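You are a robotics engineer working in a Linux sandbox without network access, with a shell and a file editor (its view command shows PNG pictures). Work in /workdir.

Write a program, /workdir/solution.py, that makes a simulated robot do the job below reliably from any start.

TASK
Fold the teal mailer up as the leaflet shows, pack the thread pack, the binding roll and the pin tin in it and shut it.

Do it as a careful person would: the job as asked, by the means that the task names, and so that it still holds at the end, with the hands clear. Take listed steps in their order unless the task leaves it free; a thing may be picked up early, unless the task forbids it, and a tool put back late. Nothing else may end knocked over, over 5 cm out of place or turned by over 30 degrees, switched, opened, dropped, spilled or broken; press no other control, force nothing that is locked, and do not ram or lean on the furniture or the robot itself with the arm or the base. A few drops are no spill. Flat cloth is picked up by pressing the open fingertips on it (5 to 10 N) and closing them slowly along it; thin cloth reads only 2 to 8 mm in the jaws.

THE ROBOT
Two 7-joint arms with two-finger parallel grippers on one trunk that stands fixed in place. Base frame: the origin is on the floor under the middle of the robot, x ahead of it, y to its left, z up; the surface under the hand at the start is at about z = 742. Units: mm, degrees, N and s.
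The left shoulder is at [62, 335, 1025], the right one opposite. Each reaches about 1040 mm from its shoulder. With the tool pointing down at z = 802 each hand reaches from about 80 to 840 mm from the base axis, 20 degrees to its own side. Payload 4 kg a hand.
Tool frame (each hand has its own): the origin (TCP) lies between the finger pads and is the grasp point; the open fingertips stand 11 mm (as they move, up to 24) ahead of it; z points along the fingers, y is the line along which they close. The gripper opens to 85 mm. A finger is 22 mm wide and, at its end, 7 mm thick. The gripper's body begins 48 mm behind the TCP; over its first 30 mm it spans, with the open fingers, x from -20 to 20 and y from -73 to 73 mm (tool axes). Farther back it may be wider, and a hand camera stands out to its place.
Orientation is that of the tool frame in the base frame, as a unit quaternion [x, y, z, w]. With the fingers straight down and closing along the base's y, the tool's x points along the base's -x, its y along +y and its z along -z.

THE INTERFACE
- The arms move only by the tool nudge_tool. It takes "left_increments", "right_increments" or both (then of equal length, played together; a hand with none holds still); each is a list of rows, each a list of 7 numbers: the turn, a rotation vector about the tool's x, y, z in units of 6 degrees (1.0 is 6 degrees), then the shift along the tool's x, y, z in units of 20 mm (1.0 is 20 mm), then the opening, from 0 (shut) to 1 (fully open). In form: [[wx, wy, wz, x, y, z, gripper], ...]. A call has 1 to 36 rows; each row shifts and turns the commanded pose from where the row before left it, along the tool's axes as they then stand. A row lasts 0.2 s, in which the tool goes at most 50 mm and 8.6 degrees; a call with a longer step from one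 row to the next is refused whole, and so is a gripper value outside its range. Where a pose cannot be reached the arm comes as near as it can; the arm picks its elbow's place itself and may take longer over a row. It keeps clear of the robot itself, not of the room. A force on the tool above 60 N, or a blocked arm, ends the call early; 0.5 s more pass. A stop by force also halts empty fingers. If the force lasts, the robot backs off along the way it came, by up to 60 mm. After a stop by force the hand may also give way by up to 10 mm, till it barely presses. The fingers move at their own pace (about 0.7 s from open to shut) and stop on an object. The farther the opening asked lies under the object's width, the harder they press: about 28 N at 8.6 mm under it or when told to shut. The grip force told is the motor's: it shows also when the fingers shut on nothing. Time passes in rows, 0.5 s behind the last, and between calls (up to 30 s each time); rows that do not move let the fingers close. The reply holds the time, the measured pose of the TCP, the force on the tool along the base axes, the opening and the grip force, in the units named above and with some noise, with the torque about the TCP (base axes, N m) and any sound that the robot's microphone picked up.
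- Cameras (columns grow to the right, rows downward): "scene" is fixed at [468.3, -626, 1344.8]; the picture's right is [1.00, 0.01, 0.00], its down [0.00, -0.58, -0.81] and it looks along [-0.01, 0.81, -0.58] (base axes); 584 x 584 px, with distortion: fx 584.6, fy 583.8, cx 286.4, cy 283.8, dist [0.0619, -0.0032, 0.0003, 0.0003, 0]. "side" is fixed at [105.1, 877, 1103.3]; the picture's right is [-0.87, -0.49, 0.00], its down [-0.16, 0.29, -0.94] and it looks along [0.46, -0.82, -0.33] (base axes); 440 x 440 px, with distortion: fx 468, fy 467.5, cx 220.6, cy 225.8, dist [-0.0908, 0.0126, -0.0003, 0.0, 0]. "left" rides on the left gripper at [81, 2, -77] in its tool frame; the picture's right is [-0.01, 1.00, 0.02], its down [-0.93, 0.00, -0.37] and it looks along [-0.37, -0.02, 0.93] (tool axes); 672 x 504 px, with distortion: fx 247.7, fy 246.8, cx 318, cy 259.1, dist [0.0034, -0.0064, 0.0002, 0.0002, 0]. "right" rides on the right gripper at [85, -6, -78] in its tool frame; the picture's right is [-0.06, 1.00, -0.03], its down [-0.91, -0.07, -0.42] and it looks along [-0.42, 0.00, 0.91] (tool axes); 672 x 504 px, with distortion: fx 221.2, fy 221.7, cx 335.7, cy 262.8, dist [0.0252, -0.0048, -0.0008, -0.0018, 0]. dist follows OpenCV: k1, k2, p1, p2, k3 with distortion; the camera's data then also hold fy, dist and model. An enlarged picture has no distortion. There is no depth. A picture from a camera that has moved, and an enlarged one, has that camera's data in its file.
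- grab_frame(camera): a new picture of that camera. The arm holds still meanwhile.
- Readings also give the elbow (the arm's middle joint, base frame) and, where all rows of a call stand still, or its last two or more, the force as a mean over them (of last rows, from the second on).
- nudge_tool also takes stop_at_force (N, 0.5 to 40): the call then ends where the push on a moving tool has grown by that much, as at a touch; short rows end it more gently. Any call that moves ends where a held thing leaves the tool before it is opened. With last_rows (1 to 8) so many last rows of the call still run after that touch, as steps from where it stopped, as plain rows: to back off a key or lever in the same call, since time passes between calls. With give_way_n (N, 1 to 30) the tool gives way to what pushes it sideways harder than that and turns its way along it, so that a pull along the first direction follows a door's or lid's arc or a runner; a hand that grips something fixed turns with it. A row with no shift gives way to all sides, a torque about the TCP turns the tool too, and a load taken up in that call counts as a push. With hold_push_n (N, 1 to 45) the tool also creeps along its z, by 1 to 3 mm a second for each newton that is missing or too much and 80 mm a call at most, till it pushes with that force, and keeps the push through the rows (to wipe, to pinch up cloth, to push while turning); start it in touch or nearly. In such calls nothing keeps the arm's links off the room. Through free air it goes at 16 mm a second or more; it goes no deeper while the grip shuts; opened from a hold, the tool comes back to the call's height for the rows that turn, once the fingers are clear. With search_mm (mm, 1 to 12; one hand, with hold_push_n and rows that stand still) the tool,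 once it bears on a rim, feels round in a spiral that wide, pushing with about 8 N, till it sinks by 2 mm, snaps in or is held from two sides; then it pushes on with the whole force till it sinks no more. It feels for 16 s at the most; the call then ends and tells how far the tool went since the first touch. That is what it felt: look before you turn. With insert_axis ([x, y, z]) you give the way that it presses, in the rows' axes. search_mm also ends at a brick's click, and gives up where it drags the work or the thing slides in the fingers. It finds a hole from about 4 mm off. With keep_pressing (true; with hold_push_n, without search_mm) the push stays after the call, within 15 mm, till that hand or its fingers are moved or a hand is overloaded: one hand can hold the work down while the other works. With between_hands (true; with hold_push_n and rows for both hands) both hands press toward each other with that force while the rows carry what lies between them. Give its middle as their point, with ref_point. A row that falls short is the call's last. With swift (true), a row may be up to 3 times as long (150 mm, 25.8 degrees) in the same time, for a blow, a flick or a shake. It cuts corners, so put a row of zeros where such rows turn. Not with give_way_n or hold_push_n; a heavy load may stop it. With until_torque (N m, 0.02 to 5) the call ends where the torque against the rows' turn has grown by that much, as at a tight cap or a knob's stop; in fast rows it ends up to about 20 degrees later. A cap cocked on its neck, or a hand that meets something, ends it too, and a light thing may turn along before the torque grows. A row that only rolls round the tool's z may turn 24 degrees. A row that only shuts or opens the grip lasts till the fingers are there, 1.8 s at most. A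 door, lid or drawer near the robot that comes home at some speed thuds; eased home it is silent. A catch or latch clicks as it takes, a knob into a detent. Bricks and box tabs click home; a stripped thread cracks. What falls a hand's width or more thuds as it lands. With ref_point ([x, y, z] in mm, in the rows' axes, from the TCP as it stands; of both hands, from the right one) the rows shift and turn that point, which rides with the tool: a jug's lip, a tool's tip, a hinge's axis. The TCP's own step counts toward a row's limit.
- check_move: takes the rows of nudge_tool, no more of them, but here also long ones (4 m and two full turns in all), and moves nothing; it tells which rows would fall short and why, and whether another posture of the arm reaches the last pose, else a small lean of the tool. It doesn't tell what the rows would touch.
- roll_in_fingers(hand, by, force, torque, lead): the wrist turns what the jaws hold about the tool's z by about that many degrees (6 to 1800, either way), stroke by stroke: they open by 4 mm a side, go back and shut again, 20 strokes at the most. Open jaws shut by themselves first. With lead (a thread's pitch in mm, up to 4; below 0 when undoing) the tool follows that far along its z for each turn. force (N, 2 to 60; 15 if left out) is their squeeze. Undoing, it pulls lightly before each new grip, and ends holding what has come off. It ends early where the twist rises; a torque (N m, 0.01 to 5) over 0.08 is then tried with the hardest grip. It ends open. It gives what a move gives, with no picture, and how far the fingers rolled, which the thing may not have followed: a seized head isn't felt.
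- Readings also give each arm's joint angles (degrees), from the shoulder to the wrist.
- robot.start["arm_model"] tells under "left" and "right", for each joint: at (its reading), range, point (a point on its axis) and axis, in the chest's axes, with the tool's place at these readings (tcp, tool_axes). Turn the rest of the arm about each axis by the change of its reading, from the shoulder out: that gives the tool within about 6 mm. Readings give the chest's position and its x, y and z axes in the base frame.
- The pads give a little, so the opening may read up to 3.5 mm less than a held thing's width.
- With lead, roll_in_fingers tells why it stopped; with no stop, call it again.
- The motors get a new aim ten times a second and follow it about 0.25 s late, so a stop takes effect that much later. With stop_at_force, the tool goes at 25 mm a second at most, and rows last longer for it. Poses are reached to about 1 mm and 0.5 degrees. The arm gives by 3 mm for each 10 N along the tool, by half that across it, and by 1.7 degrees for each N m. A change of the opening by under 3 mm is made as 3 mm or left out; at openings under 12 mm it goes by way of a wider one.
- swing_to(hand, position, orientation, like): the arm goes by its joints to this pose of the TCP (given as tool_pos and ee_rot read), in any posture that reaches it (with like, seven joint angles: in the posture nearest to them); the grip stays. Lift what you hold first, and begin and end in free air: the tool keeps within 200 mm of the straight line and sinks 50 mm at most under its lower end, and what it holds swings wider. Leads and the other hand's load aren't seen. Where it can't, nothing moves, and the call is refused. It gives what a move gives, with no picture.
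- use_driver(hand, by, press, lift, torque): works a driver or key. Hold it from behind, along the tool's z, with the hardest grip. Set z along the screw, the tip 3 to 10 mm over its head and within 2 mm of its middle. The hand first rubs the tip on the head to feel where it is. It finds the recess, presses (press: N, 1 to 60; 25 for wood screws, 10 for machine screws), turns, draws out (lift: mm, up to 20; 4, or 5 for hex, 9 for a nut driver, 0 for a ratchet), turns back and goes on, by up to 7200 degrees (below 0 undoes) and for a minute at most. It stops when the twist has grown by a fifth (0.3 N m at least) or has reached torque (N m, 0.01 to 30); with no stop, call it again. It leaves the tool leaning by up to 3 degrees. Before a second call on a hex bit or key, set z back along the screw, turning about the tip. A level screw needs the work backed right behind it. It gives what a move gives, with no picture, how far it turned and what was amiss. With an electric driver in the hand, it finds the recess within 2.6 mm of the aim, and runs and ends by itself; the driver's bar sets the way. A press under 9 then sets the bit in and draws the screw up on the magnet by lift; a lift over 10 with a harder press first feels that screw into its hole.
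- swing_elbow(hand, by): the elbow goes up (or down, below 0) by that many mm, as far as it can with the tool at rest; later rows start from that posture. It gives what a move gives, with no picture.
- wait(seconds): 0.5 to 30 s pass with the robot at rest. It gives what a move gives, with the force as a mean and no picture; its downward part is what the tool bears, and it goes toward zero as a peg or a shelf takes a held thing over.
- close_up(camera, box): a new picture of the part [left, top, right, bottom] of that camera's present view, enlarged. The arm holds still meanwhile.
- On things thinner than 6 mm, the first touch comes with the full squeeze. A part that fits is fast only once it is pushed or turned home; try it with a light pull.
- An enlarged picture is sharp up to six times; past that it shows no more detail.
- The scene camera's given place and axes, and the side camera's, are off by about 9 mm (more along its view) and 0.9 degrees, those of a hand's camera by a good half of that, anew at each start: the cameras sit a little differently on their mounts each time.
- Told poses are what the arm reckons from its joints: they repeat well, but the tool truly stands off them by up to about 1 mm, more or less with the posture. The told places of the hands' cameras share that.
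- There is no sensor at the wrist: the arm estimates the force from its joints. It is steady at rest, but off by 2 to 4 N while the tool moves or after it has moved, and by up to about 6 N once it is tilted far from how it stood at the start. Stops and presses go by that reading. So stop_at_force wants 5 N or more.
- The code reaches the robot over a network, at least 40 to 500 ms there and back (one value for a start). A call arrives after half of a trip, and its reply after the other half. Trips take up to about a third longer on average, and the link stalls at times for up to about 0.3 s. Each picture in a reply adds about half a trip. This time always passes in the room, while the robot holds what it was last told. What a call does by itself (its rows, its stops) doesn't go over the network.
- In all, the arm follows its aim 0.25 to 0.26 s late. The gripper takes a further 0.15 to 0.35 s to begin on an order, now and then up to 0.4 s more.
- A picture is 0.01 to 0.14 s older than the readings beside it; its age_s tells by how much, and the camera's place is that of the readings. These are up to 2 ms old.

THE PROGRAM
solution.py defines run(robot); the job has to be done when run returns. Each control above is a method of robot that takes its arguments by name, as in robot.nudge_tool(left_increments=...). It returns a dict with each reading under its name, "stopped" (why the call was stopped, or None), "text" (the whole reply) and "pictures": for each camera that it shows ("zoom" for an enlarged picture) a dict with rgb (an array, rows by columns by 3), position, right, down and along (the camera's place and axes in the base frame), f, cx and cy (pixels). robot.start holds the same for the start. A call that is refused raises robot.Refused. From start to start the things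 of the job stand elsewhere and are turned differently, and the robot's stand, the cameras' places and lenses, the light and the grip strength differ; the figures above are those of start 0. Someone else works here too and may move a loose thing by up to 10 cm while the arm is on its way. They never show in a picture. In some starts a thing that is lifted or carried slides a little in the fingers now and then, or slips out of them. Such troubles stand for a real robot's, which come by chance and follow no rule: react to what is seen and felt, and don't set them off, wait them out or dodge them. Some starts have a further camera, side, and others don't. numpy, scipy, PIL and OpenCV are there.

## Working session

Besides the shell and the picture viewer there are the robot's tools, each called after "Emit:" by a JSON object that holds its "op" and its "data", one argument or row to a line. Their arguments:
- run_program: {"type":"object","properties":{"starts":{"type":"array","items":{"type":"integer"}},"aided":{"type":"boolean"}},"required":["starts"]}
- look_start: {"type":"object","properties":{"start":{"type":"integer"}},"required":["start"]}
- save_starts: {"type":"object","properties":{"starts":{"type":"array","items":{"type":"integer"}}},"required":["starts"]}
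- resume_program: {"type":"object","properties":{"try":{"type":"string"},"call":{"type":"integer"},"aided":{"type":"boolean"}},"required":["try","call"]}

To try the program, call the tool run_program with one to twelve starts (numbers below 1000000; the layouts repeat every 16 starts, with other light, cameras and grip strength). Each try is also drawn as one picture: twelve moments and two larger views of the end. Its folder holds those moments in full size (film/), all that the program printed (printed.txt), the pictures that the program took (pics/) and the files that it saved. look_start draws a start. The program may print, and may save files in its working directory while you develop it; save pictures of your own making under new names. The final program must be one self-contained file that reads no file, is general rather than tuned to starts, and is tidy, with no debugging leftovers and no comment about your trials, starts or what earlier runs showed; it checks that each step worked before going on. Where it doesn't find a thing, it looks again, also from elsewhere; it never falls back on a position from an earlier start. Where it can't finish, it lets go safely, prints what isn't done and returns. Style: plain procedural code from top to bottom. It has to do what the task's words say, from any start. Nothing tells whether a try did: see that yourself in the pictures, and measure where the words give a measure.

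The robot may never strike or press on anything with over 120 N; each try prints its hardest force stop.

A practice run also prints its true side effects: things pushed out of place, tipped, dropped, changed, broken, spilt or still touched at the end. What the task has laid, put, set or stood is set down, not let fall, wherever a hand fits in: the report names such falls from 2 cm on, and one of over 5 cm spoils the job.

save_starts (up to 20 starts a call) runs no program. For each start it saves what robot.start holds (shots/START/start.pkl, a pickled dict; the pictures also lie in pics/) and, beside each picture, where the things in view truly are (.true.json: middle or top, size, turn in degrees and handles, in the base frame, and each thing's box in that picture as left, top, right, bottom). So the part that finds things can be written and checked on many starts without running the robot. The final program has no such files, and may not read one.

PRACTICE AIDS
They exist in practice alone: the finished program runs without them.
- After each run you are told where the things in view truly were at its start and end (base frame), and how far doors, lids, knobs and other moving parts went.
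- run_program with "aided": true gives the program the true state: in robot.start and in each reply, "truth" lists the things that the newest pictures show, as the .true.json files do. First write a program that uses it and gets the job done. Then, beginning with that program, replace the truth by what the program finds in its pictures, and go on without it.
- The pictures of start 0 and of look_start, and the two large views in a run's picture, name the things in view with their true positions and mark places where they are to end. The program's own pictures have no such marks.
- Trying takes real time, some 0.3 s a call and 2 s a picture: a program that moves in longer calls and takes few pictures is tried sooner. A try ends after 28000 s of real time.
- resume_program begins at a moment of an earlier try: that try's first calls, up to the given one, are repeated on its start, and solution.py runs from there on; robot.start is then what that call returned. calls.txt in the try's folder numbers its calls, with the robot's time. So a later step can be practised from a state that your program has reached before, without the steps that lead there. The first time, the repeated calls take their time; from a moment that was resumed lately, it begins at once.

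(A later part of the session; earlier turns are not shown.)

```bash
cd /workdir && cat src/d_pack.py src/e_lid.py src/f_main.py dev_truth.py mk lg
```

```text
# ---------------------------------------------------------------- packing

def over_table(x, y, height, spin=170):
    return vec(x, y, box.origin[2] + height), attitude('right', 0, 0, spin), 85


def beside_box(spin, width, height=95):
    """The waypoint by which the right hand passes the open lid."""
    return tips_at((-15, -245, height), attitude('right', 0, 0, spin), width)


def search_table(names):
    """Look over the table, from one place after another, till all these things are seen."""
    missing = set(names)
    for x, y in ((470, -170), (400, -300), (580, -150), (400, -40)):
        travel(right=[over_table(x, y, 250, 160)])
        view = take_view('right')
        missing -= {name for name in missing if find_thing(name, [view])}
        if not missing:
            return
    raise Trouble('not to be seen: ' + ', '.join(sorted(missing)))


def look_into_box():
    """Note which things lie in the box, and where."""
    views = []
    for v in (30, -30):
        travel(right=[tips_at((0, v, 115), attitude('right', -6, 0, 180), 85)])
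        views.append(take_view('right'))
    job.packed = {name for name in THINGS if find_thing(name, views, near=to_base(15 * Z), radius=95)}


def grasp(name, width, above=0):
    """The waypoint with a thing between the pads across its width, and the hand's spin there."""
    thing = job.things[name]
    away = bearing(thing.middle - SHOULDER['right'])
    facing = away + (100 if name == 'binding roll' else 15 + (thing.yaw - away - 15) % 180)
    point = to_box(thing.middle) + thing.size[2] / 2 * Z
    point[2] -= np.clip(point[2] - 14, 9, 14)
    upright = about(Z, facing - box.yaw) * attitude('right', THINGS[name].lean, 0, 0)
    turns = [about(about(Z, away - box.yaw).apply(V), -lean) * upright for lean in range(0, 25, 3)]
    turn = easiest('right', turns, lambda t: [tips_at(point + 60 * Z, t)])
    return tips_at(point + above * Z, turn, width), facing - box.yaw, point[2]


def holds_thing():
    return job.readings['right_finger_force'] > 5 and job.readings['right_width'] > 12


def pick_up(name, attempt):
    """Measure a thing from close by, look once more that it is still there, and take it."""
    for _ in range(TRIES):
        seen = job.things[name].middle
        hover = grasp(name, 85, 75)[0]
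        aside = hover[0] + hover[1].apply((-35, 0, -25)), hover[1] * about(Z, 0), 85
        views = []
        for waypoint in (aside, hover):
            travel(right=[waypoint])
            views.append(take_view('right'))
        if not find_thing(name, views, near=seen, radius=160):
            raise Trouble(f'the {name} is no longer where it was')
        width = job.things[name].size[1]
        opening = min(85, width + 11 + 3 * attempt)
        travel(right=[grasp(name, opening, 35)[0]])
        if still_there(name, take_view('right')):
            break
    if feel_toward('right', grasp(name, opening)[0], 9) > 5:
        raise Trouble(f'a finger met something beside the {name}')
    for squeeze in (5, 8.5, 12):
        move(right=[grasp(name, width - squeeze)[0]] * 3)
        if job.readings['right_finger_force'] > 12:
            job.carrying = True
            return
    raise Trouble(f'the {name} is not in the jaws')


def berth(name):
    """Where a thing goes: the pack along the left wall, the tin along the right wall, the roll between them."""
    side = THINGS[name].side
    if side:
        return vec(4, side * (74 - job.things[name].size[1] / 2))
    edges = [to_box(job.things[other].middle)[1] - THINGS[other].side * job.things[other].size[1] / 2
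             for other in THINGS if other != name]
    return vec(-8, np.mean(edges))


def is_packed(name):
    if name not in job.packed:
        return False
    thing = job.things[name]
    corners = to_box(thing_corners(name, thing))
    return (abs(to_box(thing.middle)[1] - berth(name)[1]) < job.leeway and corners[:, 2].max() < 56
            and corners[:, 0].min() > -45 - job.leeway)


def pack(name, attempt):
    """Carry a thing from where it lies to its place in the box and set it down."""
    job.leeway = 6 + 8 * attempt
    if name in job.packed:
        travel(right=[beside_box(180, 85)])
    else:
        search_table([name])
    pick_up(name, attempt)
    side, width = THINGS[name].side, job.told['right'][2]
    _, first_spin, height = grasp(name, width)
    spin = 180 if side else 90
    turn = attitude('right', -THINGS[name].lean, 10 * side, spin)  # tilted so that the knuckles clear the wall
    height += abs(side) * job.things[name].size[1] / 2 * sin(10) - 1.5
    way = [shifted(job.told['right'], 20 * Z), grasp(name, width, 70)[0]]
    if name not in job.packed:
        way += [beside_box((first_spin + spin) / 2, width), beside_box(spin, width)]
    travel(right=way + [tips_at((*berth(name), height + 75), turn, width)])
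    job.carrying = holds_thing()
    if job.carrying:
        feel_toward('right', tips_at((*berth(name), height), turn, width), 8)
        set_jaws('right', job.readings['right_width'] + 7)
        job.carrying = False
        tcp, turn, width = job.told['right']
        move(right=[(tcp - turn.apply(up * Z), turn, width) for up in (15, 80)])
    look_into_box()
    travel(right=[beside_box(180, 85, 130)])


# ---------------------------------------------------------------- wings, tuck flap and lid

def on_lid(lid, along, v, lift=0):
    """The point of the lid that lies `along` from its hinge and `lift` off its outer face."""
    hinge = vec(59 + 59 * cos(box.fold['back']), v, HALF + 59 * sin(box.fold['back']))
    return hinge + along * vec(-sin(lid), 0, cos(lid)) + lift * vec(cos(lid), 0, sin(lid))


def on_tuck(lid, tuck, depth, v, lift=0):
    """The point of the tuck flap that lies `depth` from its crease and `lift` off its outer face."""
    return on_lid(lid, 114.5, v) + about(-V, lid + tuck).apply((lift, 0, depth))


def tuck_grip(hand, lid, tuck, width=0, off=0):
    """The waypoint with a corner of the tuck flap between the pads, or drawn back from it by `off`."""
    rise, depth = (55, 22) if hand == 'left' else (14, 38)
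    along, outward = vec(-sin(lid + tuck), 0, cos(lid + tuck)), SIDE[hand] * V
    back = cos(rise) * outward + sin(rise) * along
    return tips_at(on_tuck(lid, tuck, depth, SIDE[hand] * 55) + off * back, pointing(-back, along), width)


def lid_angles():
    """How far the lid leans forward from upright, and how far the tuck flap is folded."""
    return box.fold['lid'] + box.fold['back'] - 90, box.fold['tuck']


def grip_tuck(hand):
    lid, tuck = lid_angles()
    travel(**{hand: [tuck_grip(hand, lid, tuck, 50, 110), tuck_grip(hand, lid, tuck, 50, 60)]})
    move(**{hand: [tuck_grip(hand, lid, tuck, 50)] + [tuck_grip(hand, lid, tuck)] * 3})
    if not 1 < job.readings[hand + '_width'] < 7:
        raise Trouble('the tuck flap is not in the jaws')


def release_tuck(hand):
    set_jaws(hand, 34)
    tcp, turn, width = job.told[hand]
    clear = tcp - turn.apply(55 * Z), turn, width
    move(**{hand: [clear, shifted(clear, (0, SIDE[hand] * 15, 20))]})


def wing_is_in(hand):
    return box.fold[hand + ' wing'] > 87


def fold_wing(hand, attempt):
    """Sweep a wing round with one finger and pinch it against the lid, while the other hand holds the tuck flap."""
    def jaw(out, forward, width=32, along=60):
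        lid = lid_angles()[0]
        return tips_at(on_lid(lid, along, SIDE[hand] * (94 + out), -forward),
                       about(-V, lid) * attitude(hand, 0, 50, 90), width, pad=-U)

    grip_tuck(OTHER[hand])
    locate('lid', 'tuck')
    job.pinch -= np.clip(0.6 * (90 - box.fold[hand + ' wing']), 1, 4) if box.fold[hand + ' wing'] > 70 else 0
    travel(**{hand: [jaw(85, -25, along=100), jaw(85, -25)]})
    move(**{hand: [jaw(*at) for at in ((36, -25), (36, -10), (35, 3), (28, 15), (16, 23), (0, 27), (-20, 27), (-32, 27))]})
    move(**{hand: [jaw(-36, 20, 24)] + [jaw(-36, job.pinch - HALF, job.pinch)] * 3})
    set_jaws(hand, 32)
    move(**{hand: [jaw(-30, 27), jaw(30, 27), jaw(70, 27, along=80)]})
    release_tuck(OTHER[hand])


def backing(z, off=0):
    """The open left fingers against the outside of the back wall."""
    return tips_at((67.5 + HALF + off, 15, z), about(U, -12) * attitude('left', 30, 0, 0), 85)


def way_behind():
    return [tips_at((130, 190, 150), attitude('left', 15, 25, 45), 85), backing(120, 50), backing(40, 12)]


def fold_tuck(attempt):
    """Roll the tuck flap over and bend the lid part of the way down. The flap keeps enough spring to hold the lid shut."""
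    travel(left=way_behind())
    move(left=[backing(40)])
    locate()
    set_elbow('right', ELBOW_HEIGHT['right'] + 90)  # it sinks as the flap is rolled
    grip_tuck('right')
    poses = [(0, tuck) for tuck in np.linspace(box.fold['tuck'], 98 + 3 * attempt, 11)]
    poses += [(5, 85), (15, 72), (25, 62), (35, 52), (45, 45), (55, 38), (45, 42), (35, 46), (25, 50)]
    move(right=[tuck_grip('right', *pose) for pose in poses])
    release_tuck('right')
    move(left=way_behind()[::-1])


def shut_lid(attempt):
    """Steer the tuck flap in behind the front wall with one finger while the other finger brings the lid down."""
    turn = attitude('right', -12, 0, 90)

    def steering(lid, tuck, width=60):
        return tips_at(on_tuck(lid, tuck, 31, -15, HALF), turn, width, pad=-U)

    def closing(lid, width):
        return tips_at(on_lid(lid, 56, -15, HALF), turn, width, pad=U)

    travel(left=way_behind())
    move(left=[backing(40)])
    locate()
    lid, tuck = lid_angles()
    path = [steering(lid, tuck, 42), steering(lid + 1, 70, 42), steering(lid + 3, 88, 48)]
    path += [steering(max(a, min(lid + 3, 46)), b + 3 * attempt) for a, b in
             ((33, 98), (40, 108), (46, 117), (52, 122), (57, 122), (62, 121), (67, 116))]
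    travel(right=[shifted(path[0], (0, -150, 40)), shifted(path[0], 25 * Z)])
    move(step=10, right=path + [steering(71, 107)])
    move(right=[closing(72, 66), closing(72, 72), closing(73, 78), closing(73, 78)])
    move(right=[closing(a, 78) for a in (78, 82, 86, 89)])
    lift_off('right', 110)
    move(left=way_behind()[::-1])


def press_lid(attempt):
    """Press on the lid's front edge with the shut fingertips till it bears on the walls."""
    turn = attitude('right', 0, 0, 90)
    travel(right=[tips_at((-42, 0, z), turn) for z in (100, 90, 80)])
    free = push_on('right')
    for z in (61, 58, 55):
        move(step=5, right=[tips_at((-42, 0, z), turn)])
        if push_on('right') - free > 7:
            break
    lift_off('right', 50)
    job.lid_pressed = True


# ---------------------------------------------------------------- the job

def survey():
    """Find the flat blank, trim the hands' cameras on it, and find the things to pack."""
    box.origin, box.yaw, box.fold = vec(430, 190, 742), 0, dict.fromkeys(CREASES, 0.0)
    take_posture()
    find_blank()
    views = []
    for pose in ((160, 150, 10, 0), (160, 150, 10, 85), (160, 150, 10, 165), (230, 130, 55, 90)):
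        travel(**{hand: [lookout(hand, *pose)] for hand in HANDS})
        views += [take_view(hand) for hand in HANDS]
    calibrate(views)
    search_table(THINGS)
    job.work_place = choose_work_place()
    clear_hands()
    locate()


def steps():
    """The steps in the leaflet's order: name, action, the creases it moves, and the test that it is done."""
    def stands(name, angle):
        return lambda: box.fold[name] > angle

    yield 'lift the front wall', start_front_wall, ['front'], stands('front', 17)
    yield 'fold the front wall', fold_front_wall, ['front'], stands('front', 66)
    yield 'lift the back wall', raise_back_wall, ['back'], stands('back', 48)
    yield 'bring the mailer within reach', slide_mailer, ['front'], can_reach_behind
    yield 'fold the back wall', fold_back_wall, ['back'], stands('back', 66)
    yield 'bring the mailer to the work place', slide_mailer, ['front'], at_work_place
    for hand in HANDS:
        ears = [hand + ' back ear', hand + ' front ear']
        yield f'fold the {hand} ears', partial(fold_ears, hand), ears, lambda: all(map(ear_is_in, ears))
    for hand in HANDS[::-1]:
        yield (f'fold the {hand} side', partial(fold_side, hand), ['front', 'back', hand + ' side'],
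               lambda: side_is_rolled(hand) and job.latched[hand])
    for name in THINGS:
        yield f'pack the {name}', partial(pack, name), [], partial(is_packed, name)
    for hand in HANDS[::-1]:
        yield f'fold the {hand} wing', partial(fold_wing, hand), [hand + ' wing'], partial(wing_is_in, hand)
    yield 'fold the tuck flap', fold_tuck, ['lid', 'tuck'], stands('tuck', 40)
    yield 'shut the lid', shut_lid, ['lid', 'tuck'], stands('lid', 78)
    yield 'press the lid home', press_lid, ['lid'], lambda: job.lid_pressed and box.fold['lid'] > 86


def carry_out(action, moved, is_done):
    for attempt in range(TRIES):
        if is_done():
            return
        try:
            action(attempt)
            clear_hands()
        except Trouble as trouble:
            print('Trying again:', trouble)
            let_go()
            take_posture()
        locate(*moved)
    if not is_done():
        raise Trouble(f'it did not hold after {TRIES} tries')


def run(robot):
    job.robot, job.readings, job.clicks = robot, dict(robot.start), 0
    job.told = {hand: (None, None, 85) for hand in HANDS}
    job.told = {hand: measured(hand) for hand in HANDS}
    job.trim = {hand: np.zeros(6) for hand in HANDS}
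    job.latched = dict.fromkeys(HANDS, False)
    job.things, job.packed, job.carrying = {}, set(), False
    job.pinch, job.lid_pressed = 15.5, False
    to_do = [name for name, *_ in steps()]
    try:
        survey()
        for name, *step in steps():
            carry_out(*step)
            to_do.remove(name)
    except (Trouble, robot.Refused) as trouble:
        with suppress(robot.Refused):
            let_go()
        print(f'Stopped: {trouble}. Not done: {", ".join(to_do)}.')
    else:
        print('The mailer is folded, packed and shut.')
# ---- dev: logging, recording, truth instead of vision
import builtins,pickle,sys,traceback
np.set_printoptions(precision=1,suppress=True,linewidth=200)
LONG={'front':'front wall','back':'back wall','lid':'lid','tuck':'tuck flap'}
for _h in HANDS:LONG.update({_h+' front ear':_h+' front ear',_h+' back ear':_h+' back ear',_h+' outer':_h+' outer wall',_h+' top':_h+' wall top',_h+' inner':_h+' inner wall',_h+' wing':_h+' lid wing'})
SHORT={k:(k[0].upper() if k in('front','back') else k if ' ' not in k else ''.join(w[0] for w in k.split())) for k in LONG}
D=SimpleNamespace(T={},age={},shown={},stage='',n=0,rec=False,verbose=True,hands=HANDS,views=[],watch=0,calls=0)
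LOCAL=lambda:type(job.robot).__name__=='Sim'
def log(*a):
    if not D.verbose:return
    if LOCAL():return builtins.print(*a)
    with open('log.txt','a') as f: builtins.print(*a,file=f)
def print(*a):
    log('>>',*a)
    if not LOCAL():builtins.print(*a)
_note=note
def note(r):
    D.calls+=1
    for h in HANDS:
        q=r.get(h+'_joint angles')
        if q is not None and not LOCAL():
            with open('joints.txt','a') as f:builtins.print(D.calls,D.stage.replace(' ','_') or '-',h,*q,file=f)
            if max(abs(q[0]),abs(q[2]),abs(q[4]),abs(q[6]))>172 or abs(q[1])>105 or not 8<q[3]<142 or abs(q[5])>114:log('   LIMIT',h,np.round(q))
    for t in r.get('truth',[]):D.T[t['name']]=t;D.age[t['name']]=0
    for t in r.get('truth',[]):
        if t['name'].endswith(' ear') and 'axis' in t and 'teal mailer' in D.T:
            a=about(Z,-D.T['teal mailer']['yaw']-90).apply(t['axis']);k='front' if 'front' in t['name'] else 'back';n=f'teal mailer {k} wall'
            if abs(a[2])>0.2 and D.age.get(n,1):
                a*=np.sign(a[2]);D.T[n]={'now':np.degrees(np.arctan2(a[2],a[0]*(1 if k=='back' else -1)))};D.age[n]=0.5
    extra=[l for l in r['text'].split('\n') if l and not l.startswith(('clock','left_','right_','chest','stops so far','left joints','right joints','picture','Picture'))]
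    if extra and not r.get('pictures'): log('   !',[e.replace('hand out of reach, approached as far as the arm can','OOR')[:130] for e in extra])
    return _note(r)
def true_state():
    t=D.T['teal mailer'];a=[(bearing(q['axis'])-t['yaw']+45)%90-45 for n,q in D.T.items() if 'axis' in q and D.age[n]==0 and abs(q['axis'][2])<0.02 and 'wall' in n]
    return vec(*t['centre'][:2],t['foot_top_z'][0]),t['yaw']+90+(np.mean(a) if a else 0),{k:D.T.get('teal mailer '+n,{}).get('now',0) for k,n in LONG.items()}
def rep(tag=''):
    now={}
    if 'teal mailer' in D.T:o,yaw,f=true_state();now={SHORT[k]:v for k,v in f.items()};now.update(x=o[0],y=o[1],yaw=yaw,tilt=D.T['teal mailer'].get('tilt',0))
    ch={k:v for k,v in now.items() if abs(v-D.shown.get(k,0))>1.9};D.shown.update(ch);i=lambda v:','.join(f'{x:.0f}' for x in v+0.01);R=job.readings
    s=[f"{h[0]}[{i(to_box(measured(h)[0]+measured(h)[1].apply(Z*tips_ahead(R[h+'_width']))))}] f[{i(about(Z,-box.yaw).apply(R[h+'_contact_force']))}] w{R[h+'_width']:.0f}" for h in D.hands if ch or np.linalg.norm(R[h+'_contact_force'])>8]
    if s:log(tag,f"t{R['clock']:.0f}",*s[:1 if len(s)==1 else 0],'|',*[f'{k}={v:.0f}' for k,v in ch.items()])
_move=move
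def move(step=35,**paths):
    for k in D.age:D.age[k]+=1
    f=sys._getframe(1);D.hands=list(paths)
    try:_move(step=step,**paths)
    finally:
        if f.f_code.co_name!='travel' and D.watch and not LOCAL():note(job.robot.wait(seconds=0.5))
        rep(f.f_code.co_name[:12])
_carry_out=carry_out
def carry_out(action,moved,is_done):
    def act(attempt):
        D.stage=getattr(action,'func',action).__name__+''.join(' '+a for a in getattr(action,'args',()))
        log('==',D.stage,attempt,'call',D.calls)
        if hasattr(job.robot,'stage'):job.robot.stage=D.stage
        action(attempt)
    _carry_out(act,moved,is_done)
def raw_view(hand):
    if LOCAL() or not D.rec:return None
    p=dict(note(job.robot.grab_frame(camera=hand))['pictures'][hand]);p['png']=cv2.imencode('.png',p.pop('rgb'))[1]
    return dict(hand=hand,pic=p,st={k:v for k,v in job.readings.items() if k not in('pictures','truth','arm_model')})
def record(fn,args,views):
    if LOCAL():return
    note(job.robot.wait(seconds=0.5))
    if D.rec:D.n+=1;pickle.dump(dict(fn=fn,args=args,stage=D.stage,views=views,T=D.T,age=D.age,state=true_state(),prior=(box.origin,box.yaw,box.fold)),open(f'rec{D.n:02d}.pkl','wb'))
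def true_locate(*moved,fn='locate',views=None):
    record(fn,moved,views or [raw_view(h) for h in HANDS]);box.origin,box.yaw,box.fold=true_state();rep(fn)
def true_thing(name,views,near=None,radius=1e9):
    if views is not D.views:record('thing',(name,near,radius),views);D.views=views
    t=D.T.get(name)
    if not t or near is not None and np.linalg.norm((t['centre']-near)[:2])>radius:return False
    job.things[name]=SimpleNamespace(middle=vec(*t['centre']),yaw=t['yaw'],size=vec(*t['size']));log('thing',name,to_box(vec(*t['centre'])),round(t['yaw']-box.yaw)%180,t['size'],t.get('tilt'),'age',D.age[name]);return True
def true_still(name,view):
    record('still',(name,),[view]);return np.linalg.norm(D.T[name]['centre']-job.things[name].middle)<4
def use_truth():
    globals().update(locate=true_locate,take_view=raw_view,find_blank=partial(true_locate,fn='find_blank'),calibrate=lambda v:true_locate(fn='calibrate',views=v),find_thing=true_thing,still_there=true_still)
def dev_init(robot):
    job.robot=robot;job.readings={};job.clicks=0;job.latched={h:False for h in HANDS};job.pinch=15.5;job.lid_pressed=False;job.packed=set();job.things={};job.carrying=False;job.trim={h:np.zeros(6) for h in HANDS}
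    v=D.verbose;D.verbose=0;note(robot.start);note(robot.wait(seconds=0.5));D.verbose=v
    job.told={h:(0,0,round(job.readings[h+'_width'])) for h in HANDS};job.told={h:measured(h) for h in HANDS}
    if LOCAL():job.told={h:(v[0],v[1],v[2]*85) for h,v in robot.cmd.items()}
    box.origin,box.yaw,box.fold=true_state();job.work_place=(*box.origin[:2],box.yaw)
def do(first,last=None):
    S=[n for n,*_ in steps()];a=[i for i,n in enumerate(S) if first in n][0];b=[i for i,n in enumerate(S) if (last or first) in n][0]
    for i,(n,*s) in enumerate(steps()):
        if a<=i<=b:carry_out(*s)
_run=run
#!/bin/bash
# mk ['dev code' [extra files]]: builds solution.py; without argument the final program
cat src/*.py > solution.py
if [ -n "$1" ]; then c="$1"; shift; cat dev_truth.py "$@" >> solution.py; printf 'def run(robot):\n    job.robot=robot\n    try:\n        %s\n    except Exception:log(traceback.format_exc())\n' "$c" >> solution.py; fi
python3 -m py_compile solution.py
#!/bin/bash
for d in /workdir/runs/$1; do echo "# $(basename $d)"; find $d -name log.txt | xargs cat | cut -c1-${W:-200} | grep -E "${2:-.}"; done
```

```bash
cd /workdir && for s in 27 38 53; do echo "#### $s"; find runs/035_start$s -name log.txt | xargs cat | cut -c1-220 | awk '/== fold_side right 0/{p=1} p' | head -48; done
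```

```text
#### 27
== fold_side right 0 call 154
grip_front_w t269 l[-60,62,38] f[0,1,3] w3 | F=90 x=426 y=219
raise_side_f t276 l[-58,69,44] f[0,0,1] w3 | lo=11 y=221 tilt=11
raise_side_f t278 l[-59,61,38] f[-1,1,3] w3 | lo=1 ro=18 rt=8 ri=7 tilt=0
raise_side_f t283 r[-3,-89,70] f[-0,-1,3] w46 | rfe=96 rbe=99 ro=91 rt=51 ri=14
square_walls t288 l[8,96,60] f[-3,-0,8] w86 | B=66
   ! ['stopped in row 6 (left hand): the held thing left the tool; the commanded pose is now the measured one']
   ! ['stopped in row 5 (left hand): the held thing left the tool; the commanded pose is now the measured one']
square_walls t296 l[0,96,34] f[1,1,4] w31 | F=92 B=82 lfe=85 lbe=81 lw=6 rfe=90 rbe=91 rt=63 x=432 y=225 yaw=8
roll_inner_w t298 r[-3,-87,35] f[-1,-0,2] w44 | rt=67 ri=77
roll_inner_w t299 r[-3,-83,16] f[-1,1,2] w34 | ro=89 ri=90
roll_inner_w t302 r[-3,-93,14] f[-0,-0,-0] w14 | lfe=81 lbe=76 rt=64 ri=109 x=430 y=219 yaw=10
fold_side t303 r[-3,-95,15] f[0,-3,-3] w9 | ri=114
lift_off t304 l[-2,97,92] f[-0,1,-2] w25 | y=221
fold_side t309 r[-1,-98,15] f[1,-1,6] w22 | rt=67 tilt=2
   ! ["right OOR: row 1 (row 1: the arm can't take that pose from this posture; short by 0.0 mm and 3.0 degrees)"]
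set_jaws t312 r[-0,-95,19] f[-0,-0,-1] w37 | F=82 rt=56 ri=106 y=217
>> Trying again: a hand could not reach
let_go t317 r[-0,-95,22] f[-0,-0,1] w57 | ro=86 rt=46 ri=88 x=433 y=211 tilt=0
let_go t318 r[-3,-77,82] f[1,-1,-1] w57 | F=80 B=80 rfe=88 rbe=88 ro=84 rt=38 ri=85 x=429 y=215 tilt=12
   LIMIT right [ 50.  64. -60.  22.  64. 117. 126.]
let_go t320 r[-3,-77,224] f[0,0,-1] w58 | rfe=85 rbe=85 ro=73 rt=30 ri=82 x=433 y=192 tilt=33
   LIMIT right [ 50.  64. -60.  22.  64. 117. 126.]
   ! ['heard: thud']
travel t326 | F=76 B=69 ro=49 ri=68 x=443 y=175 yaw=5 tilt=0
== fold_side right 1 call 192
grip_front_w t334 l[-60,62,37] f[-0,0,2] w3 | F=90 rfe=87 x=441 y=177
raise_side_f t342 r[-2,-81,54] f[0,-0,2] w37 | B=67 rfe=90 rbe=94 ro=90 ri=81
set_jaws t344 l[-59,60,40] f[-1,-0,0] w50 | F=80
square_walls t347 l[7,99,61] f[3,1,11] w86 | ri=83
   ! ['stopped in row 2 (left hand): the held thing left the tool; the commanded pose is now the measured one']
   ! ['stopped in row 7 (left hand): the held thing left the tool; the commanded pose is now the measured one']
square_walls t360 l[1,100,38] f[-2,2,18] w33 | F=92 B=88 lfe=83 lbe=80 lw=2 rbe=89 rt=37 ri=79
roll_inner_w t362 r[-3,-87,36] f[1,3,1] w45 | ro=85 rt=40 ri=97
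roll_inner_w t363 r[-4,-84,16] f[0,1,0] w34 | ro=88 rt=44 ri=109
roll_inner_w t365 r[-4,-94,13] f[-0,4,-2] w11 | ro=90 rt=53 ri=124
fold_side t367 r[-4,-95,15] f[-1,2,-2] w9 | rt=58 ri=122
   ! ['stopped in row 4 (left hand): the held thing left the tool; the commanded pose is now the measured one']
lift_off t369 l[1,101,98] f[0,1,-1] w25 | lw=5
fold_side t373 r[-2,-99,15] f[-1,-2,5] w23 | rt=64 ri=116 x=443 y=179 tilt=2
   ! ["right OOR: row 1 (row 1: the arm can't take that pose from this posture; short by 0.0 mm and 3.0 degrees)"]
set_jaws t376 r[-2,-97,19] f[1,-0,0] w36 | F=82 B=82 rt=54 ri=110 y=175
>> Trying again: a hand could not reach
let_go t381 r[-1,-96,22] f[1,0,0] w57 | ro=86 rt=45 ri=90 y=168 tilt=0
let_go t382 r[-4,-76,82] f[1,-1,-0] w58 | F=80 B=80 ro=84 rt=39 ri=85 x=441 y=174 tilt=12
   LIMIT right [ 44.  62. -57.  31.  57. 117. 118.]
let_go t383 r[-3,-75,225] f[0,-0,-2] w58 | rfe=84 rbe=84 ro=69 rt=30 ri=82 x=444 y=143 tilt=39
   LIMIT right [ 44.  62. -57.  31.  57. 117. 118.]
#### 38
== fold_side right 0 call 153
grip_front_w t260 l[-60,63,37] f[1,2,1] w3 | F=90 y=282
raise_side_f t268 l[-60,67,44] f[1,1,1] w3 | lo=10 x=417 tilt=11
raise_side_f t270 l[-59,60,37] f[-1,3,3] w3 | lo=1 ro=18 rt=8 ri=7 tilt=0
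raise_side_f t274 r[-2,-86,73] f[1,-1,5] w45 | rfe=90 rbe=98 ro=90 rt=49 ri=30
set_jaws t276 l[-60,60,40] f[0,2,1] w50 | ri=32
square_walls t279 l[12,97,61] f[2,3,12] w87 |
square_walls t282 l[0,96,38] f[-1,3,14] w31 | F=92 B=89 lw=3 rbe=90 rt=52 x=419
roll_inner_w t283 r[-3,-86,37] f[0,1,4] w45 | rt=68 ri=66
roll_inner_w t284 r[-3,-83,17] f[0,0,3] w34 | ri=83
roll_inner_w t286 r[-3,-94,13] f[1,2,-2] w11 | ri=109
   ! ['stopped in row 4 (left hand): the held thing left the tool; the commanded pose is now the measured one']
lift_off t290 l[-1,98,98] f[1,1,1] w25 | lw=6
fold_side t294 r[-1,-96,19] f[0,-3,8] w20 | rt=71 y=286 tilt=2
set_jaws t296 r[-3,-100,13] f[0,-0,0] w36 | F=82 B=82 rt=62 ri=105 y=279 tilt=0
travel t298 r[-3,-95,90] f[1,-0,-2] w36 | F=79 B=79 ro=88 rt=51 ri=89 x=386 y=261 yaw=15 tilt=59
travel t301 | F=145 rfe=85 rbe=83 ro=52 rt=40 ri=65 x=347 yaw=9 tilt=71
== fold_side right 1 call 183
travel t305 l[-59,63,107] f[2,0,0] w60 | F=74 x=344 y=215 yaw=20
   LIMIT left [-46.  59. -88. 145.  76.  64. -16.]
grip_front_w t309 l[-50,61,44] f[11,4,20] w16 | x=313 y=197 yaw=12 tilt=78
>> Trying again: the front wall is not in the jaws
   LIMIT left [-46.  59. -88. 145.  76.  64. -16.]
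let_go t310 r[21,-205,161] f[-2,1,1] w85 | x=310 tilt=83
   LIMIT left [-46.  59. -88. 145.  76.  64. -16.]
let_go t311 r[13,-261,204] f[-2,2,0] w85 | B=83
   LIMIT left [-46.  59. -88. 145.  76.  64. -16.]
   LIMIT left [-46.  59. -88. 145.  75.  64. -15.]
let_go t314 l[-50,61,46] f[1,2,2] w20 | x=307 y=195
let_go t315 l[-59,62,106] f[1,1,0] w20 | B=77 x=303 yaw=9 tilt=77
let_go t316 l[-55,62,216] f[0,3,0] w20 | tilt=75
== fold_side right 2 call 199
   LIMIT left [-28.  14. -61. 144.  23.  32.  28.]
travel t336 l[-59,62,106] f[3,2,2] w60 | lfe=89 x=295 y=148 yaw=22 tilt=72
   LIMIT left [-26.  16. -60. 145.  29.  30.  23.]
   ! ['left OOR: row 1 (row 1: joint 4 at its end (1 is at the shoulder); short by 26.0 mm and 0.0 degrees)']
grip_front_w t337 l[-59,62,97] f[2,0,1] w60 | F=76
>> Trying again: a hand could not reach
   LIMIT left [-26.  16. -60. 145.  29.  30.  23.]
   LIMIT left [-26.  16. -60. 145.  29.  30.  23.]
let_go t340 r[63,-226,208] f[-2,0,-1] w85 | B=71
   LIMIT left [-26.  16. -60. 145.  29.  30.  23.]
   LIMIT left [-26.  16. -60. 145.  29.  30.  23.]
let_go t342 l[-59,62,92] f[2,1,-1] w20 | F=74 B=65 lfe=85 x=289 y=143 yaw=18 tilt=65
== fold_side right 3 call 215
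travel t362 l[-59,61,106] f[2,1,-0] w60 | F=72 x=271 y=119 yaw=33 tilt=63
   LIMIT left [  3.  26. -52. 145.  50.  28. -27.]
   ! ['left OOR: row 2 (row 2: joint 4 at its end (1 is at the shoulder); short by 28.0 mm and 0.0 degrees)']
#### 53
== fold_side right 0 call 211
grip_front_w t455 l[-58,62,36] f[-1,0,1] w3 | F=90 y=222
raise_side_f t464 l[-58,67,43] f[1,3,-1] w3 | lo=11 y=225 tilt=11
raise_side_f t467 l[-58,59,36] f[-1,4,1] w3 | lo=1 ro=18 rt=8 ri=7 y=223 tilt=0
raise_side_f t471 r[-2,-87,72] f[0,-0,4] w44 | rfe=90 rbe=99 ro=90 rt=50 ri=28
set_jaws t474 l[-58,59,38] f[1,2,-1] w50 | ri=30
square_walls t479 l[12,96,61] f[3,4,9] w87 |
   ! ['stopped in row 6 (left hand): the held thing left the tool; the commanded pose is now the measured one']
square_walls t484 l[1,97,34] f[0,3,4] w27 | B=82 lfe=86 lbe=81 lw=8 rbe=90 rt=55 x=449 yaw=9
roll_inner_w t486 r[-3,-88,35] f[-1,1,2] w44 | rt=63 ri=75
roll_inner_w t487 r[-3,-84,16] f[2,0,1] w35 | ri=89
roll_inner_w t491 r[-4,-94,13] f[1,1,-1] w21 | lfe=82 lbe=76 rt=56 ri=112 y=220
fold_side t492 r[-1,-97,15] f[2,-1,-3] w10 | rt=59 ri=120
lift_off t494 l[0,97,92] f[1,0,-2] w24 | x=443 y=223 yaw=12
fold_side t499 r[-1,-96,19] f[-1,-3,8] w19 | rt=62 ri=118 x=445 y=225 tilt=2
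set_jaws t501 r[-3,-100,12] f[0,-1,-0] w36 | F=81 rt=53 ri=113 y=220 tilt=0
travel t503 r[-3,-95,90] f[1,1,-3] w36 | B=80 ro=88 rt=46 ri=101 x=422 y=202 yaw=16 tilt=50
travel t507 | F=75 rfe=85 rbe=84 ro=52 rt=34 ri=70 x=374 y=196 yaw=9 tilt=72
== fold_side right 1 call 241
travel t514 l[-58,62,105] f[-0,2,-2] w60 | lfe=87 x=369 y=150 yaw=19
   ! ['stopped in row 4 (left hand): the force on the tool passed its limit at 76 N (the readings are from after the stop); the commanded']
grip_front_w t515 l[-39,60,68] f[-2,0,-1] w67 | rfe=87 x=367 y=142 tilt=79
>> Trying again: stopped in row 4 (left hand): the force on the tool passed its limit at 76 N (the readings are from after the stop); the commanded pose is now the measured one
let_go t517 r[20,-201,161] f[0,-0,-2] w85 | B=77 tilt=77
== fold_side right 2 call 257
travel t544 l[-59,62,106] f[-1,1,-0] w60 | lfe=89 y=93 yaw=31 tilt=74
   ! ['stopped in row 3 (left hand): the force on the tool passed its limit at 89 N (the readings are from after the stop); the commanded']
grip_front_w t546 l[-45,61,73] f[2,2,-0] w42 | F=92 lo=3 x=369 y=90 tilt=79
>> Trying again: stopped in row 3 (left hand): the force on the tool passed its limit at 89 N (the readings are from after the stop); the commanded pose is now the measured one
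let_go t547 r[-19,-169,164] f[0,-1,-2] w85 | F=76 lo=1 x=373 y=87 tilt=77
== fold_side right 3 call 273
travel t576 l[-60,62,106] f[-2,1,1] w59 | B=64 x=355 y=42 yaw=47 tilt=63
grip_front_w t578 l[-59,63,40] f[2,2,-1] w54 | B=62 lfe=81 x=377 y=56 yaw=41 tilt=14
>> Trying again: the front wall is not in the jaws
let_go t585 l[-60,63,110] f[0,-0,-2] w54 | F=42 x=362 y=45 tilt=48
travel t599 | F=59 lfe=89 ro=50 x=425 y=274 yaw=72 tilt=62
>> Stopped: it did not hold after 4 tries. Not done: fold the right side, fold the left side, pack the thread pack, pack the pin tin, pack the binding roll, fold the right wing, fold the left wing, fold the tuck flap, sh
```

```bash
cd /workdir && find runs/035_start62 -name log.txt | xargs cat | cut -c1-220 | awk '/== fold_side right 0/{p=1} p' | head -120
```

```text
== fold_side right 0 call 158
grip_front_w t345 l[-59,61,36] f[0,-1,-1] w3 | F=90
raise_side_f t354 l[-58,68,44] f[1,-2,-0] w3 | lo=11 y=223 tilt=11
raise_side_f t357 l[-58,59,37] f[1,1,0] w3 | lo=1 ro=17 rt=8 ri=7 y=221 tilt=0
raise_side_f t361 r[-3,-88,72] f[-0,-1,7] w45 | rfe=90 rbe=99 ro=90 rt=49 ri=29
set_jaws t363 l[-58,60,40] f[1,-1,-1] w50 | ri=32
square_walls t367 l[12,95,61] f[4,1,11] w87 | ri=34
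   ! ['stopped in row 6 (left hand): the held thing left the tool; the commanded pose is now the measured one']
square_walls t373 l[4,96,40] f[5,0,15] w39 | B=88 lfe=84 lbe=86 lw=6 rbe=90 rt=55 ri=31 x=440 yaw=6
   ! ['stopped in row 1 (left hand): the held thing left the tool; the commanded pose is now the measured one']
roll_inner_w t376 r[-3,-88,35] f[-0,1,3] w45 | F=88 rt=99 ri=34 x=438
roll_inner_w t378 r[-2,-85,18] f[-1,-2,6] w34 | ri=51
roll_inner_w t380 r[-3,-96,15] f[-1,1,4] w12 | rt=69 ri=110
   ! ['heard: click, click', 'stopped in row 2 (right hand): the held thing left the tool; the commanded pose is now the measured one']
fold_side t383 r[-2,-96,15] f[2,-2,-1] w10 | B=91 rt=80 ri=100 yaw=9
lift_off t385 l[3,95,97] f[-0,-0,-2] w25 | B=88 lid=-2 lfe=87 lbe=88 x=427 y=223 yaw=12
fold_side t391 r[-2,-96,18] f[0,-1,9] w20 | rt=83 ri=97 x=429 y=225 tilt=2
set_jaws t393 r[-5,-99,13] f[-0,1,-0] w36 | ri=95 tilt=0
== fold_side left 0 call 193
grip_front_w t408 r[-59,-62,36] f[-0,0,-0] w3 | F=90
raise_side_f t416 r[-60,-70,43] f[0,2,-1] w3 | y=222 tilt=11
raise_side_f t419 r[-58,-62,36] f[-1,-0,1] w3 | lo=17 lt=8 li=7 y=225 tilt=1
raise_side_f t423 l[-2,88,69] f[2,3,3] w45 | lfe=90 lo=90 lt=66 li=11 y=223
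roll_inner_w t425 l[-2,87,37] f[1,-1,5] w46 | lt=100 li=40
roll_inner_w t427 l[-3,84,16] f[2,-2,1] w35 | li=52 y=225
roll_inner_w t429 l[-3,95,15] f[1,-3,0] w12 | lt=70 li=107
fold_side t430 l[-2,95,16] f[1,-0,-3] w9 | li=109
   ! ['heard: click, click']
fold_side t439 l[-1,99,15] f[1,3,9] w21 | lt=83 li=98
== pack thread pack 0 call 217
thing thread pack [  -3. -520.   17.] 53 [79.0, 39.0, 27.0] 0 age 0
thing thread pack [  -3. -520.   17.] 53 [79.0, 39.0, 27.0] 0 age 0
thing thread pack [ 3.3 55.6 17. ] 0 [79.0, 39.0, 27.0] 0 age 0
== pack pin tin 0 call 246
thing pin tin [  78.7 -557.8   14. ] 140 [64.0, 41.0, 19.0] 0 age 0
thing pin tin [  78.7 -557.8   14. ] 140 [64.0, 41.0, 19.0] 0 age 0
thing thread pack [ 3.3 55.6 17. ] 0 [79.0, 39.0, 27.0] 0 age 0
thing pin tin [  4.7 -52.3  13. ] 179 [64.0, 41.0, 19.0] 0 age 0
== pack binding roll 0 call 275
thing binding roll [ -69.  -508.2   20. ] 12 [52.0, 52.0, 31.0] 0 age 0
thing binding roll [ -69.  -508.2   20. ] 12 [52.0, 52.0, 31.0] 0 age 0
thing thread pack [ 3.3 55.6 17. ] 0 [79.0, 39.0, 27.0] 0 age 0
thing pin tin [  4.7 -52.3  13. ] 179 [64.0, 41.0, 19.0] 0 age 0
thing binding roll [-8.6  2.9 19. ] 8 [52.0, 52.0, 31.0] 0 age 0
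== fold_wing right 0 call 302
fold_wing t610 r[50,-61,119] f[-2,-3,-2] w32 | rw=140
fold_wing t612 r[56,-57,119] f[-2,-1,-1] w14 | rw=163
set_jaws t614 r[56,-58,120] f[-3,-2,-2] w32 | rw=148 x=431
fold_wing t616 r[51,-163,140] f[-1,-0,-0] w32 | rw=86
== fold_wing right 1 call 318
travel t633 r[101,-177,118] f[1,-0,0] w32 | x=433
fold_wing t637 r[49,-62,120] f[-1,-3,-1] w32 | rw=139
fold_wing t639 r[56,-58,120] f[-3,-1,-2] w13 | rw=164
set_jaws t641 r[56,-59,120] f[-3,-1,-2] w32 | rw=148
fold_wing t642 r[50,-164,141] f[1,0,-0] w32 | rw=91
== fold_wing left 0 call 335
locate t658 r[59,-54,212] f[-1,-1,-2] w3 | x=435
fold_wing t662 l[48,62,119] f[2,2,0] w32 | lw=142 x=432 y=223
fold_wing t664 l[55,57,119] f[-1,-1,0] w13 | lw=164 x=434 y=225
set_jaws t666 l[55,58,120] f[1,1,0] w32 | lw=151
fold_wing t668 l[49,164,139] f[3,-1,-0] w32 | lw=88
== fold_tuck 0 call 351
fold_tuck t700 r[-27,-55,173] f[-1,-2,-1] w3 | B=91 lid=25 tuck=49 x=436
set_jaws t703 r[-27,-56,173] f[-0,-2,-2] w34 | tuck=45
== shut_lid 0 call 369
shut_lid t736 r[-26,-14,70] f[-7,2,2] w61 | lid=84 tuck=56 x=439
shut_lid t737 r[-33,-15,68] f[-0,-0,1] w78 | lid=82 tuck=48 x=435
shut_lid t739 r[-36,-14,56] f[-1,2,6] w78 | lid=86 tuck=51
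lift_off t742 r[-36,-14,163] f[-2,2,0] w78 | lid=50 tuck=45
== shut_lid 1 call 384
shut_lid t768 r[-22,-16,73] f[2,-0,2] w60 | lid=86 tuck=43
shut_lid t769 r[-33,-15,70] f[-1,-0,4] w80 | tuck=40 x=427 y=221 yaw=10
shut_lid t772 r[-38,-14,58] f[-3,1,9] w81 | x=431
   ! ['stopped in row 4 (right hand): the held thing left the tool; the commanded pose is now the measured one']
lift_off t776 r[-38,-14,167] f[-2,2,0] w78 | lid=53
== shut_lid 2 call 401
shut_lid t805 r[-23,-15,74] f[1,1,2] w60 | lid=86 tuck=43 x=429
shut_lid t807 r[-34,-15,70] f[-1,-1,3] w78 | tuck=41 x=426
shut_lid t808 r[-38,-13,57] f[-2,-0,6] w79 | tuck=54
lift_off t810 r[-38,-13,166] f[0,-1,-1] w78 | lid=54 tuck=45
== shut_lid 3 call 417
shut_lid t839 r[-24,-15,74] f[1,0,2] w60 | lid=86
shut_lid t840 r[-34,-14,70] f[-2,1,1] w78 | lid=82
shut_lid t842 r[-37,-14,56] f[-0,1,4] w79 | lid=86 tuck=47
lift_off t844 r[-36,-14,166] f[-0,1,-1] w78 | lid=54 tuck=45
>> Stopped: it did not hold after 4 tries. Not done: shut the lid, press the lid home.
```

```bash
cd /workdir && for d in runs/031_*; do echo "#### $d"; find $d -name log.txt | xargs cat | cut -c1-150 | awk '/== fold_side right 0/{p=1} /== fold_side right 1/{p=0} /== fold_side left 0/{p=0} p' | grep -v LIMIT | head -19 | tail -n +5; done
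```

```text
#### runs/031_start19
raise_side_f t311 r[-3,-88,72] f[1,-1,5] w44 | rfe=90 rbe=98 ro=90 rt=47 ri=31
travel t315 l[20,96,92] f[-1,-1,-1] w85 | ri=34
square_walls t317 l[1,95,61] f[2,-1,8] w86 | B=76 lbe=90 lw=12 rbe=94 rt=49 x=422 yaw=13
   ! ['stopped in row 4 (left hand): the held thing left the tool; the commanded pose is now the measured one']
square_walls t322 l[3,95,54] f[-2,-1,22] w52 | F=85 B=92 lw=-1 rbe=90 ri=31
roll_inner_w t324 r[-4,-91,56] f[-1,-1,5] w22 | ro=87 rt=69 ri=29
roll_inner_w t326 r[-4,-86,39] f[1,1,1] w44 | ro=90 ri=67
roll_inner_w t328 r[-4,-83,18] f[0,1,1] w34 | rt=77 ri=74
roll_inner_w t330 r[-4,-91,13] f[3,2,-1] w15 | rt=71 ri=103
roll_inner_w t331 r[-4,-93,15] f[2,1,-2] w10 | ri=111
   ! ['stopped in row 4 (right hand): the held thing left the tool; the commanded pose is now the measured one']
roll_inner_w t334 r[-3,-96,7] f[1,-4,-0] w11 | B=88 lfe=81 lbe=88 lw=2 rt=69 x=424 y=218
set_jaws t336 r[-3,-94,9] f[1,1,1] w34 | F=83 rt=66 ri=98
travel t338 r[-4,-94,85] f[0,0,-2] w34 | rfe=85 rbe=85 ro=52 rt=41 ri=62
travel t339 r[-3,-92,72] f[1,-1,-1] w0 | rt=44 ri=67
#### runs/031_start29
raise_side_f t340 r[-3,-86,73] f[-0,-1,6] w45 | rfe=90 rbe=97 ro=90 rt=43 ri=35
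square_walls t346 l[3,95,61] f[1,-2,11] w86 | B=74 lw=17 rt=47 x=419
   ! ['stopped in row 4 (left hand): the held thing left the tool; the commanded pose is now the measured one']
square_walls t349 l[3,94,55] f[-3,-2,24] w55 | F=81 B=89 lw=-3 rbe=90
   ! ['stopped in row 2 (left hand): the held thing left the tool; the commanded pose is now the measured one']
roll_inner_w t353 r[-2,-90,54] f[-1,-1,11] w24 | F=77 B=85 lw=4 rfe=96 rt=63 yaw=7
roll_inner_w t356 r[-1,-84,39] f[0,4,7] w49 | rfe=89 ro=88 rt=50 ri=85
roll_inner_w t358 r[-1,-80,24] f[1,5,12] w53 | rt=44 ri=99
roll_inner_w t360 r[-4,-88,19] f[-0,7,7] w55 | lbe=77 ri=105 y=279
roll_inner_w t361 r[-4,-91,19] f[-2,6,6] w52 | lbe=74 y=277
   ! ['stopped in row 6 (right hand): the held thing left the tool; the commanded pose is now the measured one']
roll_inner_w t364 r[-4,-94,14] f[-2,2,6] w53 | F=78 B=83 lbe=69 lw=7 ri=107 y=274
set_jaws t370 r[-4,-95,14] f[-3,-0,7] w51 | rt=50
   ! ['stopped in row 3 (right hand): the held thing left the tool; the commanded pose is now the measured one']
travel t372 r[-3,-94,85] f[0,-1,-1] w35 | F=76 lbe=77 lo=8 lw=10 ro=86 rt=36 ri=70 x=421 y=271 tilt=8
#### runs/031_start32
raise_side_f t347 r[-4,-88,72] f[-1,-3,6] w44 | rbe=98 ro=90 rt=49 ri=28
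set_jaws t349 l[-59,44,39] f[0,1,1] w50 | ri=30
square_walls t354 l[6,97,61] f[4,3,9] w86 | lbe=95 ri=33 x=398 y=281 yaw=16
square_walls t355 l[7,97,56] f[3,3,20] w54 | B=73 lbe=93 lw=6 x=393 y=277 yaw=20
roll_inner_w t357 r[-3,-92,58] f[-3,-0,15] w22 | F=75 rfe=110 rbe=107 ro=94 rt=55 ri=28
roll_inner_w t361 r[-1,-86,43] f[3,2,14] w47 | F=72 rfe=89 rbe=89 ro=89 rt=32 ri=97
roll_inner_w t362 r[-0,-85,40] f[-3,-9,37] w47 | rt=26 ri=106
roll_inner_w t364 r[-0,-86,40] f[2,4,38] w46 | lw=4 ri=108
roll_inner_w t365 r[-0,-86,39] f[4,7,32] w47 |
roll_inner_w t367 r[-1,-86,38] f[3,5,38] w47 |
   ! ["right OOR: row 1 (row 1: the arm can't take that pose from this posture; short by 0.0 mm and 4.0 degrees)"]
set_jaws t370 r[-1,-87,42] f[-1,-3,6] w41 | F=75 rt=29 x=391 tilt=2
>> Trying again: a hand could not reach
let_go t372 r[-1,-87,44] f[1,-2,4] w55 | rt=33 ri=88 tilt=0
let_go t373 r[-5,-97,81] f[1,-1,2] w54 | rfe=86 rbe=85 ro=53 rt=29 ri=65
#### runs/031_start46
raise_side_f t365 r[-3,-87,72] f[2,1,5] w44 | rfe=90 rbe=99 ro=90 rt=49 ri=29
set_jaws t367 l[-59,43,40] f[2,-1,0] w50 | ri=32
travel t369 l[17,95,91] f[0,-2,1] w85 | ri=34
square_walls t372 l[1,94,61] f[2,-2,10] w86 | B=74 lbe=92 lw=13 rbe=96 x=422 yaw=14
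   ! ['stopped in row 4 (left hand): the held thing left the tool; the commanded pose is now the measured one']
square_walls t375 l[3,94,55] f[-2,-4,23] w54 | F=82 B=89 lw=-3 rbe=90 rt=52 ri=31
roll_inner_w t378 r[-3,-92,55] f[2,-1,8] w20 | rt=72
   ! ['stopped in row 2 (left hand): the held thing left the tool; the commanded pose is now the measured one']
roll_inner_w t382 r[-3,-87,36] f[1,2,3] w43 | B=85 lw=2 rfe=93 ri=67
roll_inner_w t383 r[-3,-83,16] f[1,1,3] w34 | rfe=89 ro=88 rt=70 ri=84
roll_inner_w t386 r[-3,-91,11] f[2,2,2] w15 | ri=106
   ! ['stopped in row 2 (right hand): the held thing left the tool; the commanded pose is now the measured one']
roll_inner_w t388 r[-3,-95,14] f[1,-1,1] w10 | lw=4 rt=67 ri=113
roll_inner_w t390 r[-3,-96,9] f[2,-2,4] w9 | lbe=84 x=426 yaw=12
set_jaws t392 r[-3,-95,9] f[2,0,1] w34 | rt=62 ri=103 y=218
#### runs/031_start53
#### runs/031_start56
raise_side_f t375 l[-59,43,38] f[0,1,5] w3 | lo=1 ro=18 rt=8 ri=7 tilt=0
raise_side_f t379 r[-4,-86,71] f[-1,-1,6] w45 | rfe=90 rbe=99 ro=90 rt=51 ri=27
travel t384 l[15,97,91] f[0,-0,1] w85 | lw=31 ri=30
square_walls t387 l[4,96,62] f[2,-0,12] w86 | F=80 B=72 lw=18 rfe=93 yaw=11
   ! ['stopped in row 4 (left hand): the held thing left the tool; the commanded pose is now the measured one']
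square_walls t391 l[2,96,54] f[-1,-1,23] w52 | F=82 B=92 lw=-3 rfe=90 rbe=90 rt=55 ri=27
roll_inner_w t393 r[-4,-89,57] f[-3,-0,10] w23 | ro=88 rt=64 ri=24
roll_inner_w t396 r[-4,-85,38] f[-1,1,5] w45 | rt=68 ri=75
roll_inner_w t398 r[-4,-82,17] f[-1,1,2] w34 | ri=83
roll_inner_w t400 r[-4,-91,12] f[-2,1,-0] w14 | ri=106
roll_inner_w t402 r[-4,-93,15] f[-1,1,-1] w10 | ri=112
   ! ['stopped in row 6 (right hand): the held thing left the tool; the commanded pose is now the measured one']
roll_inner_w t406 r[-3,-94,9] f[-2,2,1] w10 | B=88 lw=2
set_jaws t408 r[-4,-94,10] f[-0,1,0] w34 | rt=62 ri=105
travel t410 r[-3,-94,86] f[-1,-0,-0] w34 | F=78 lbe=86 rfe=86 rbe=86 ro=52 rt=38 ri=66 x=426 y=244
```

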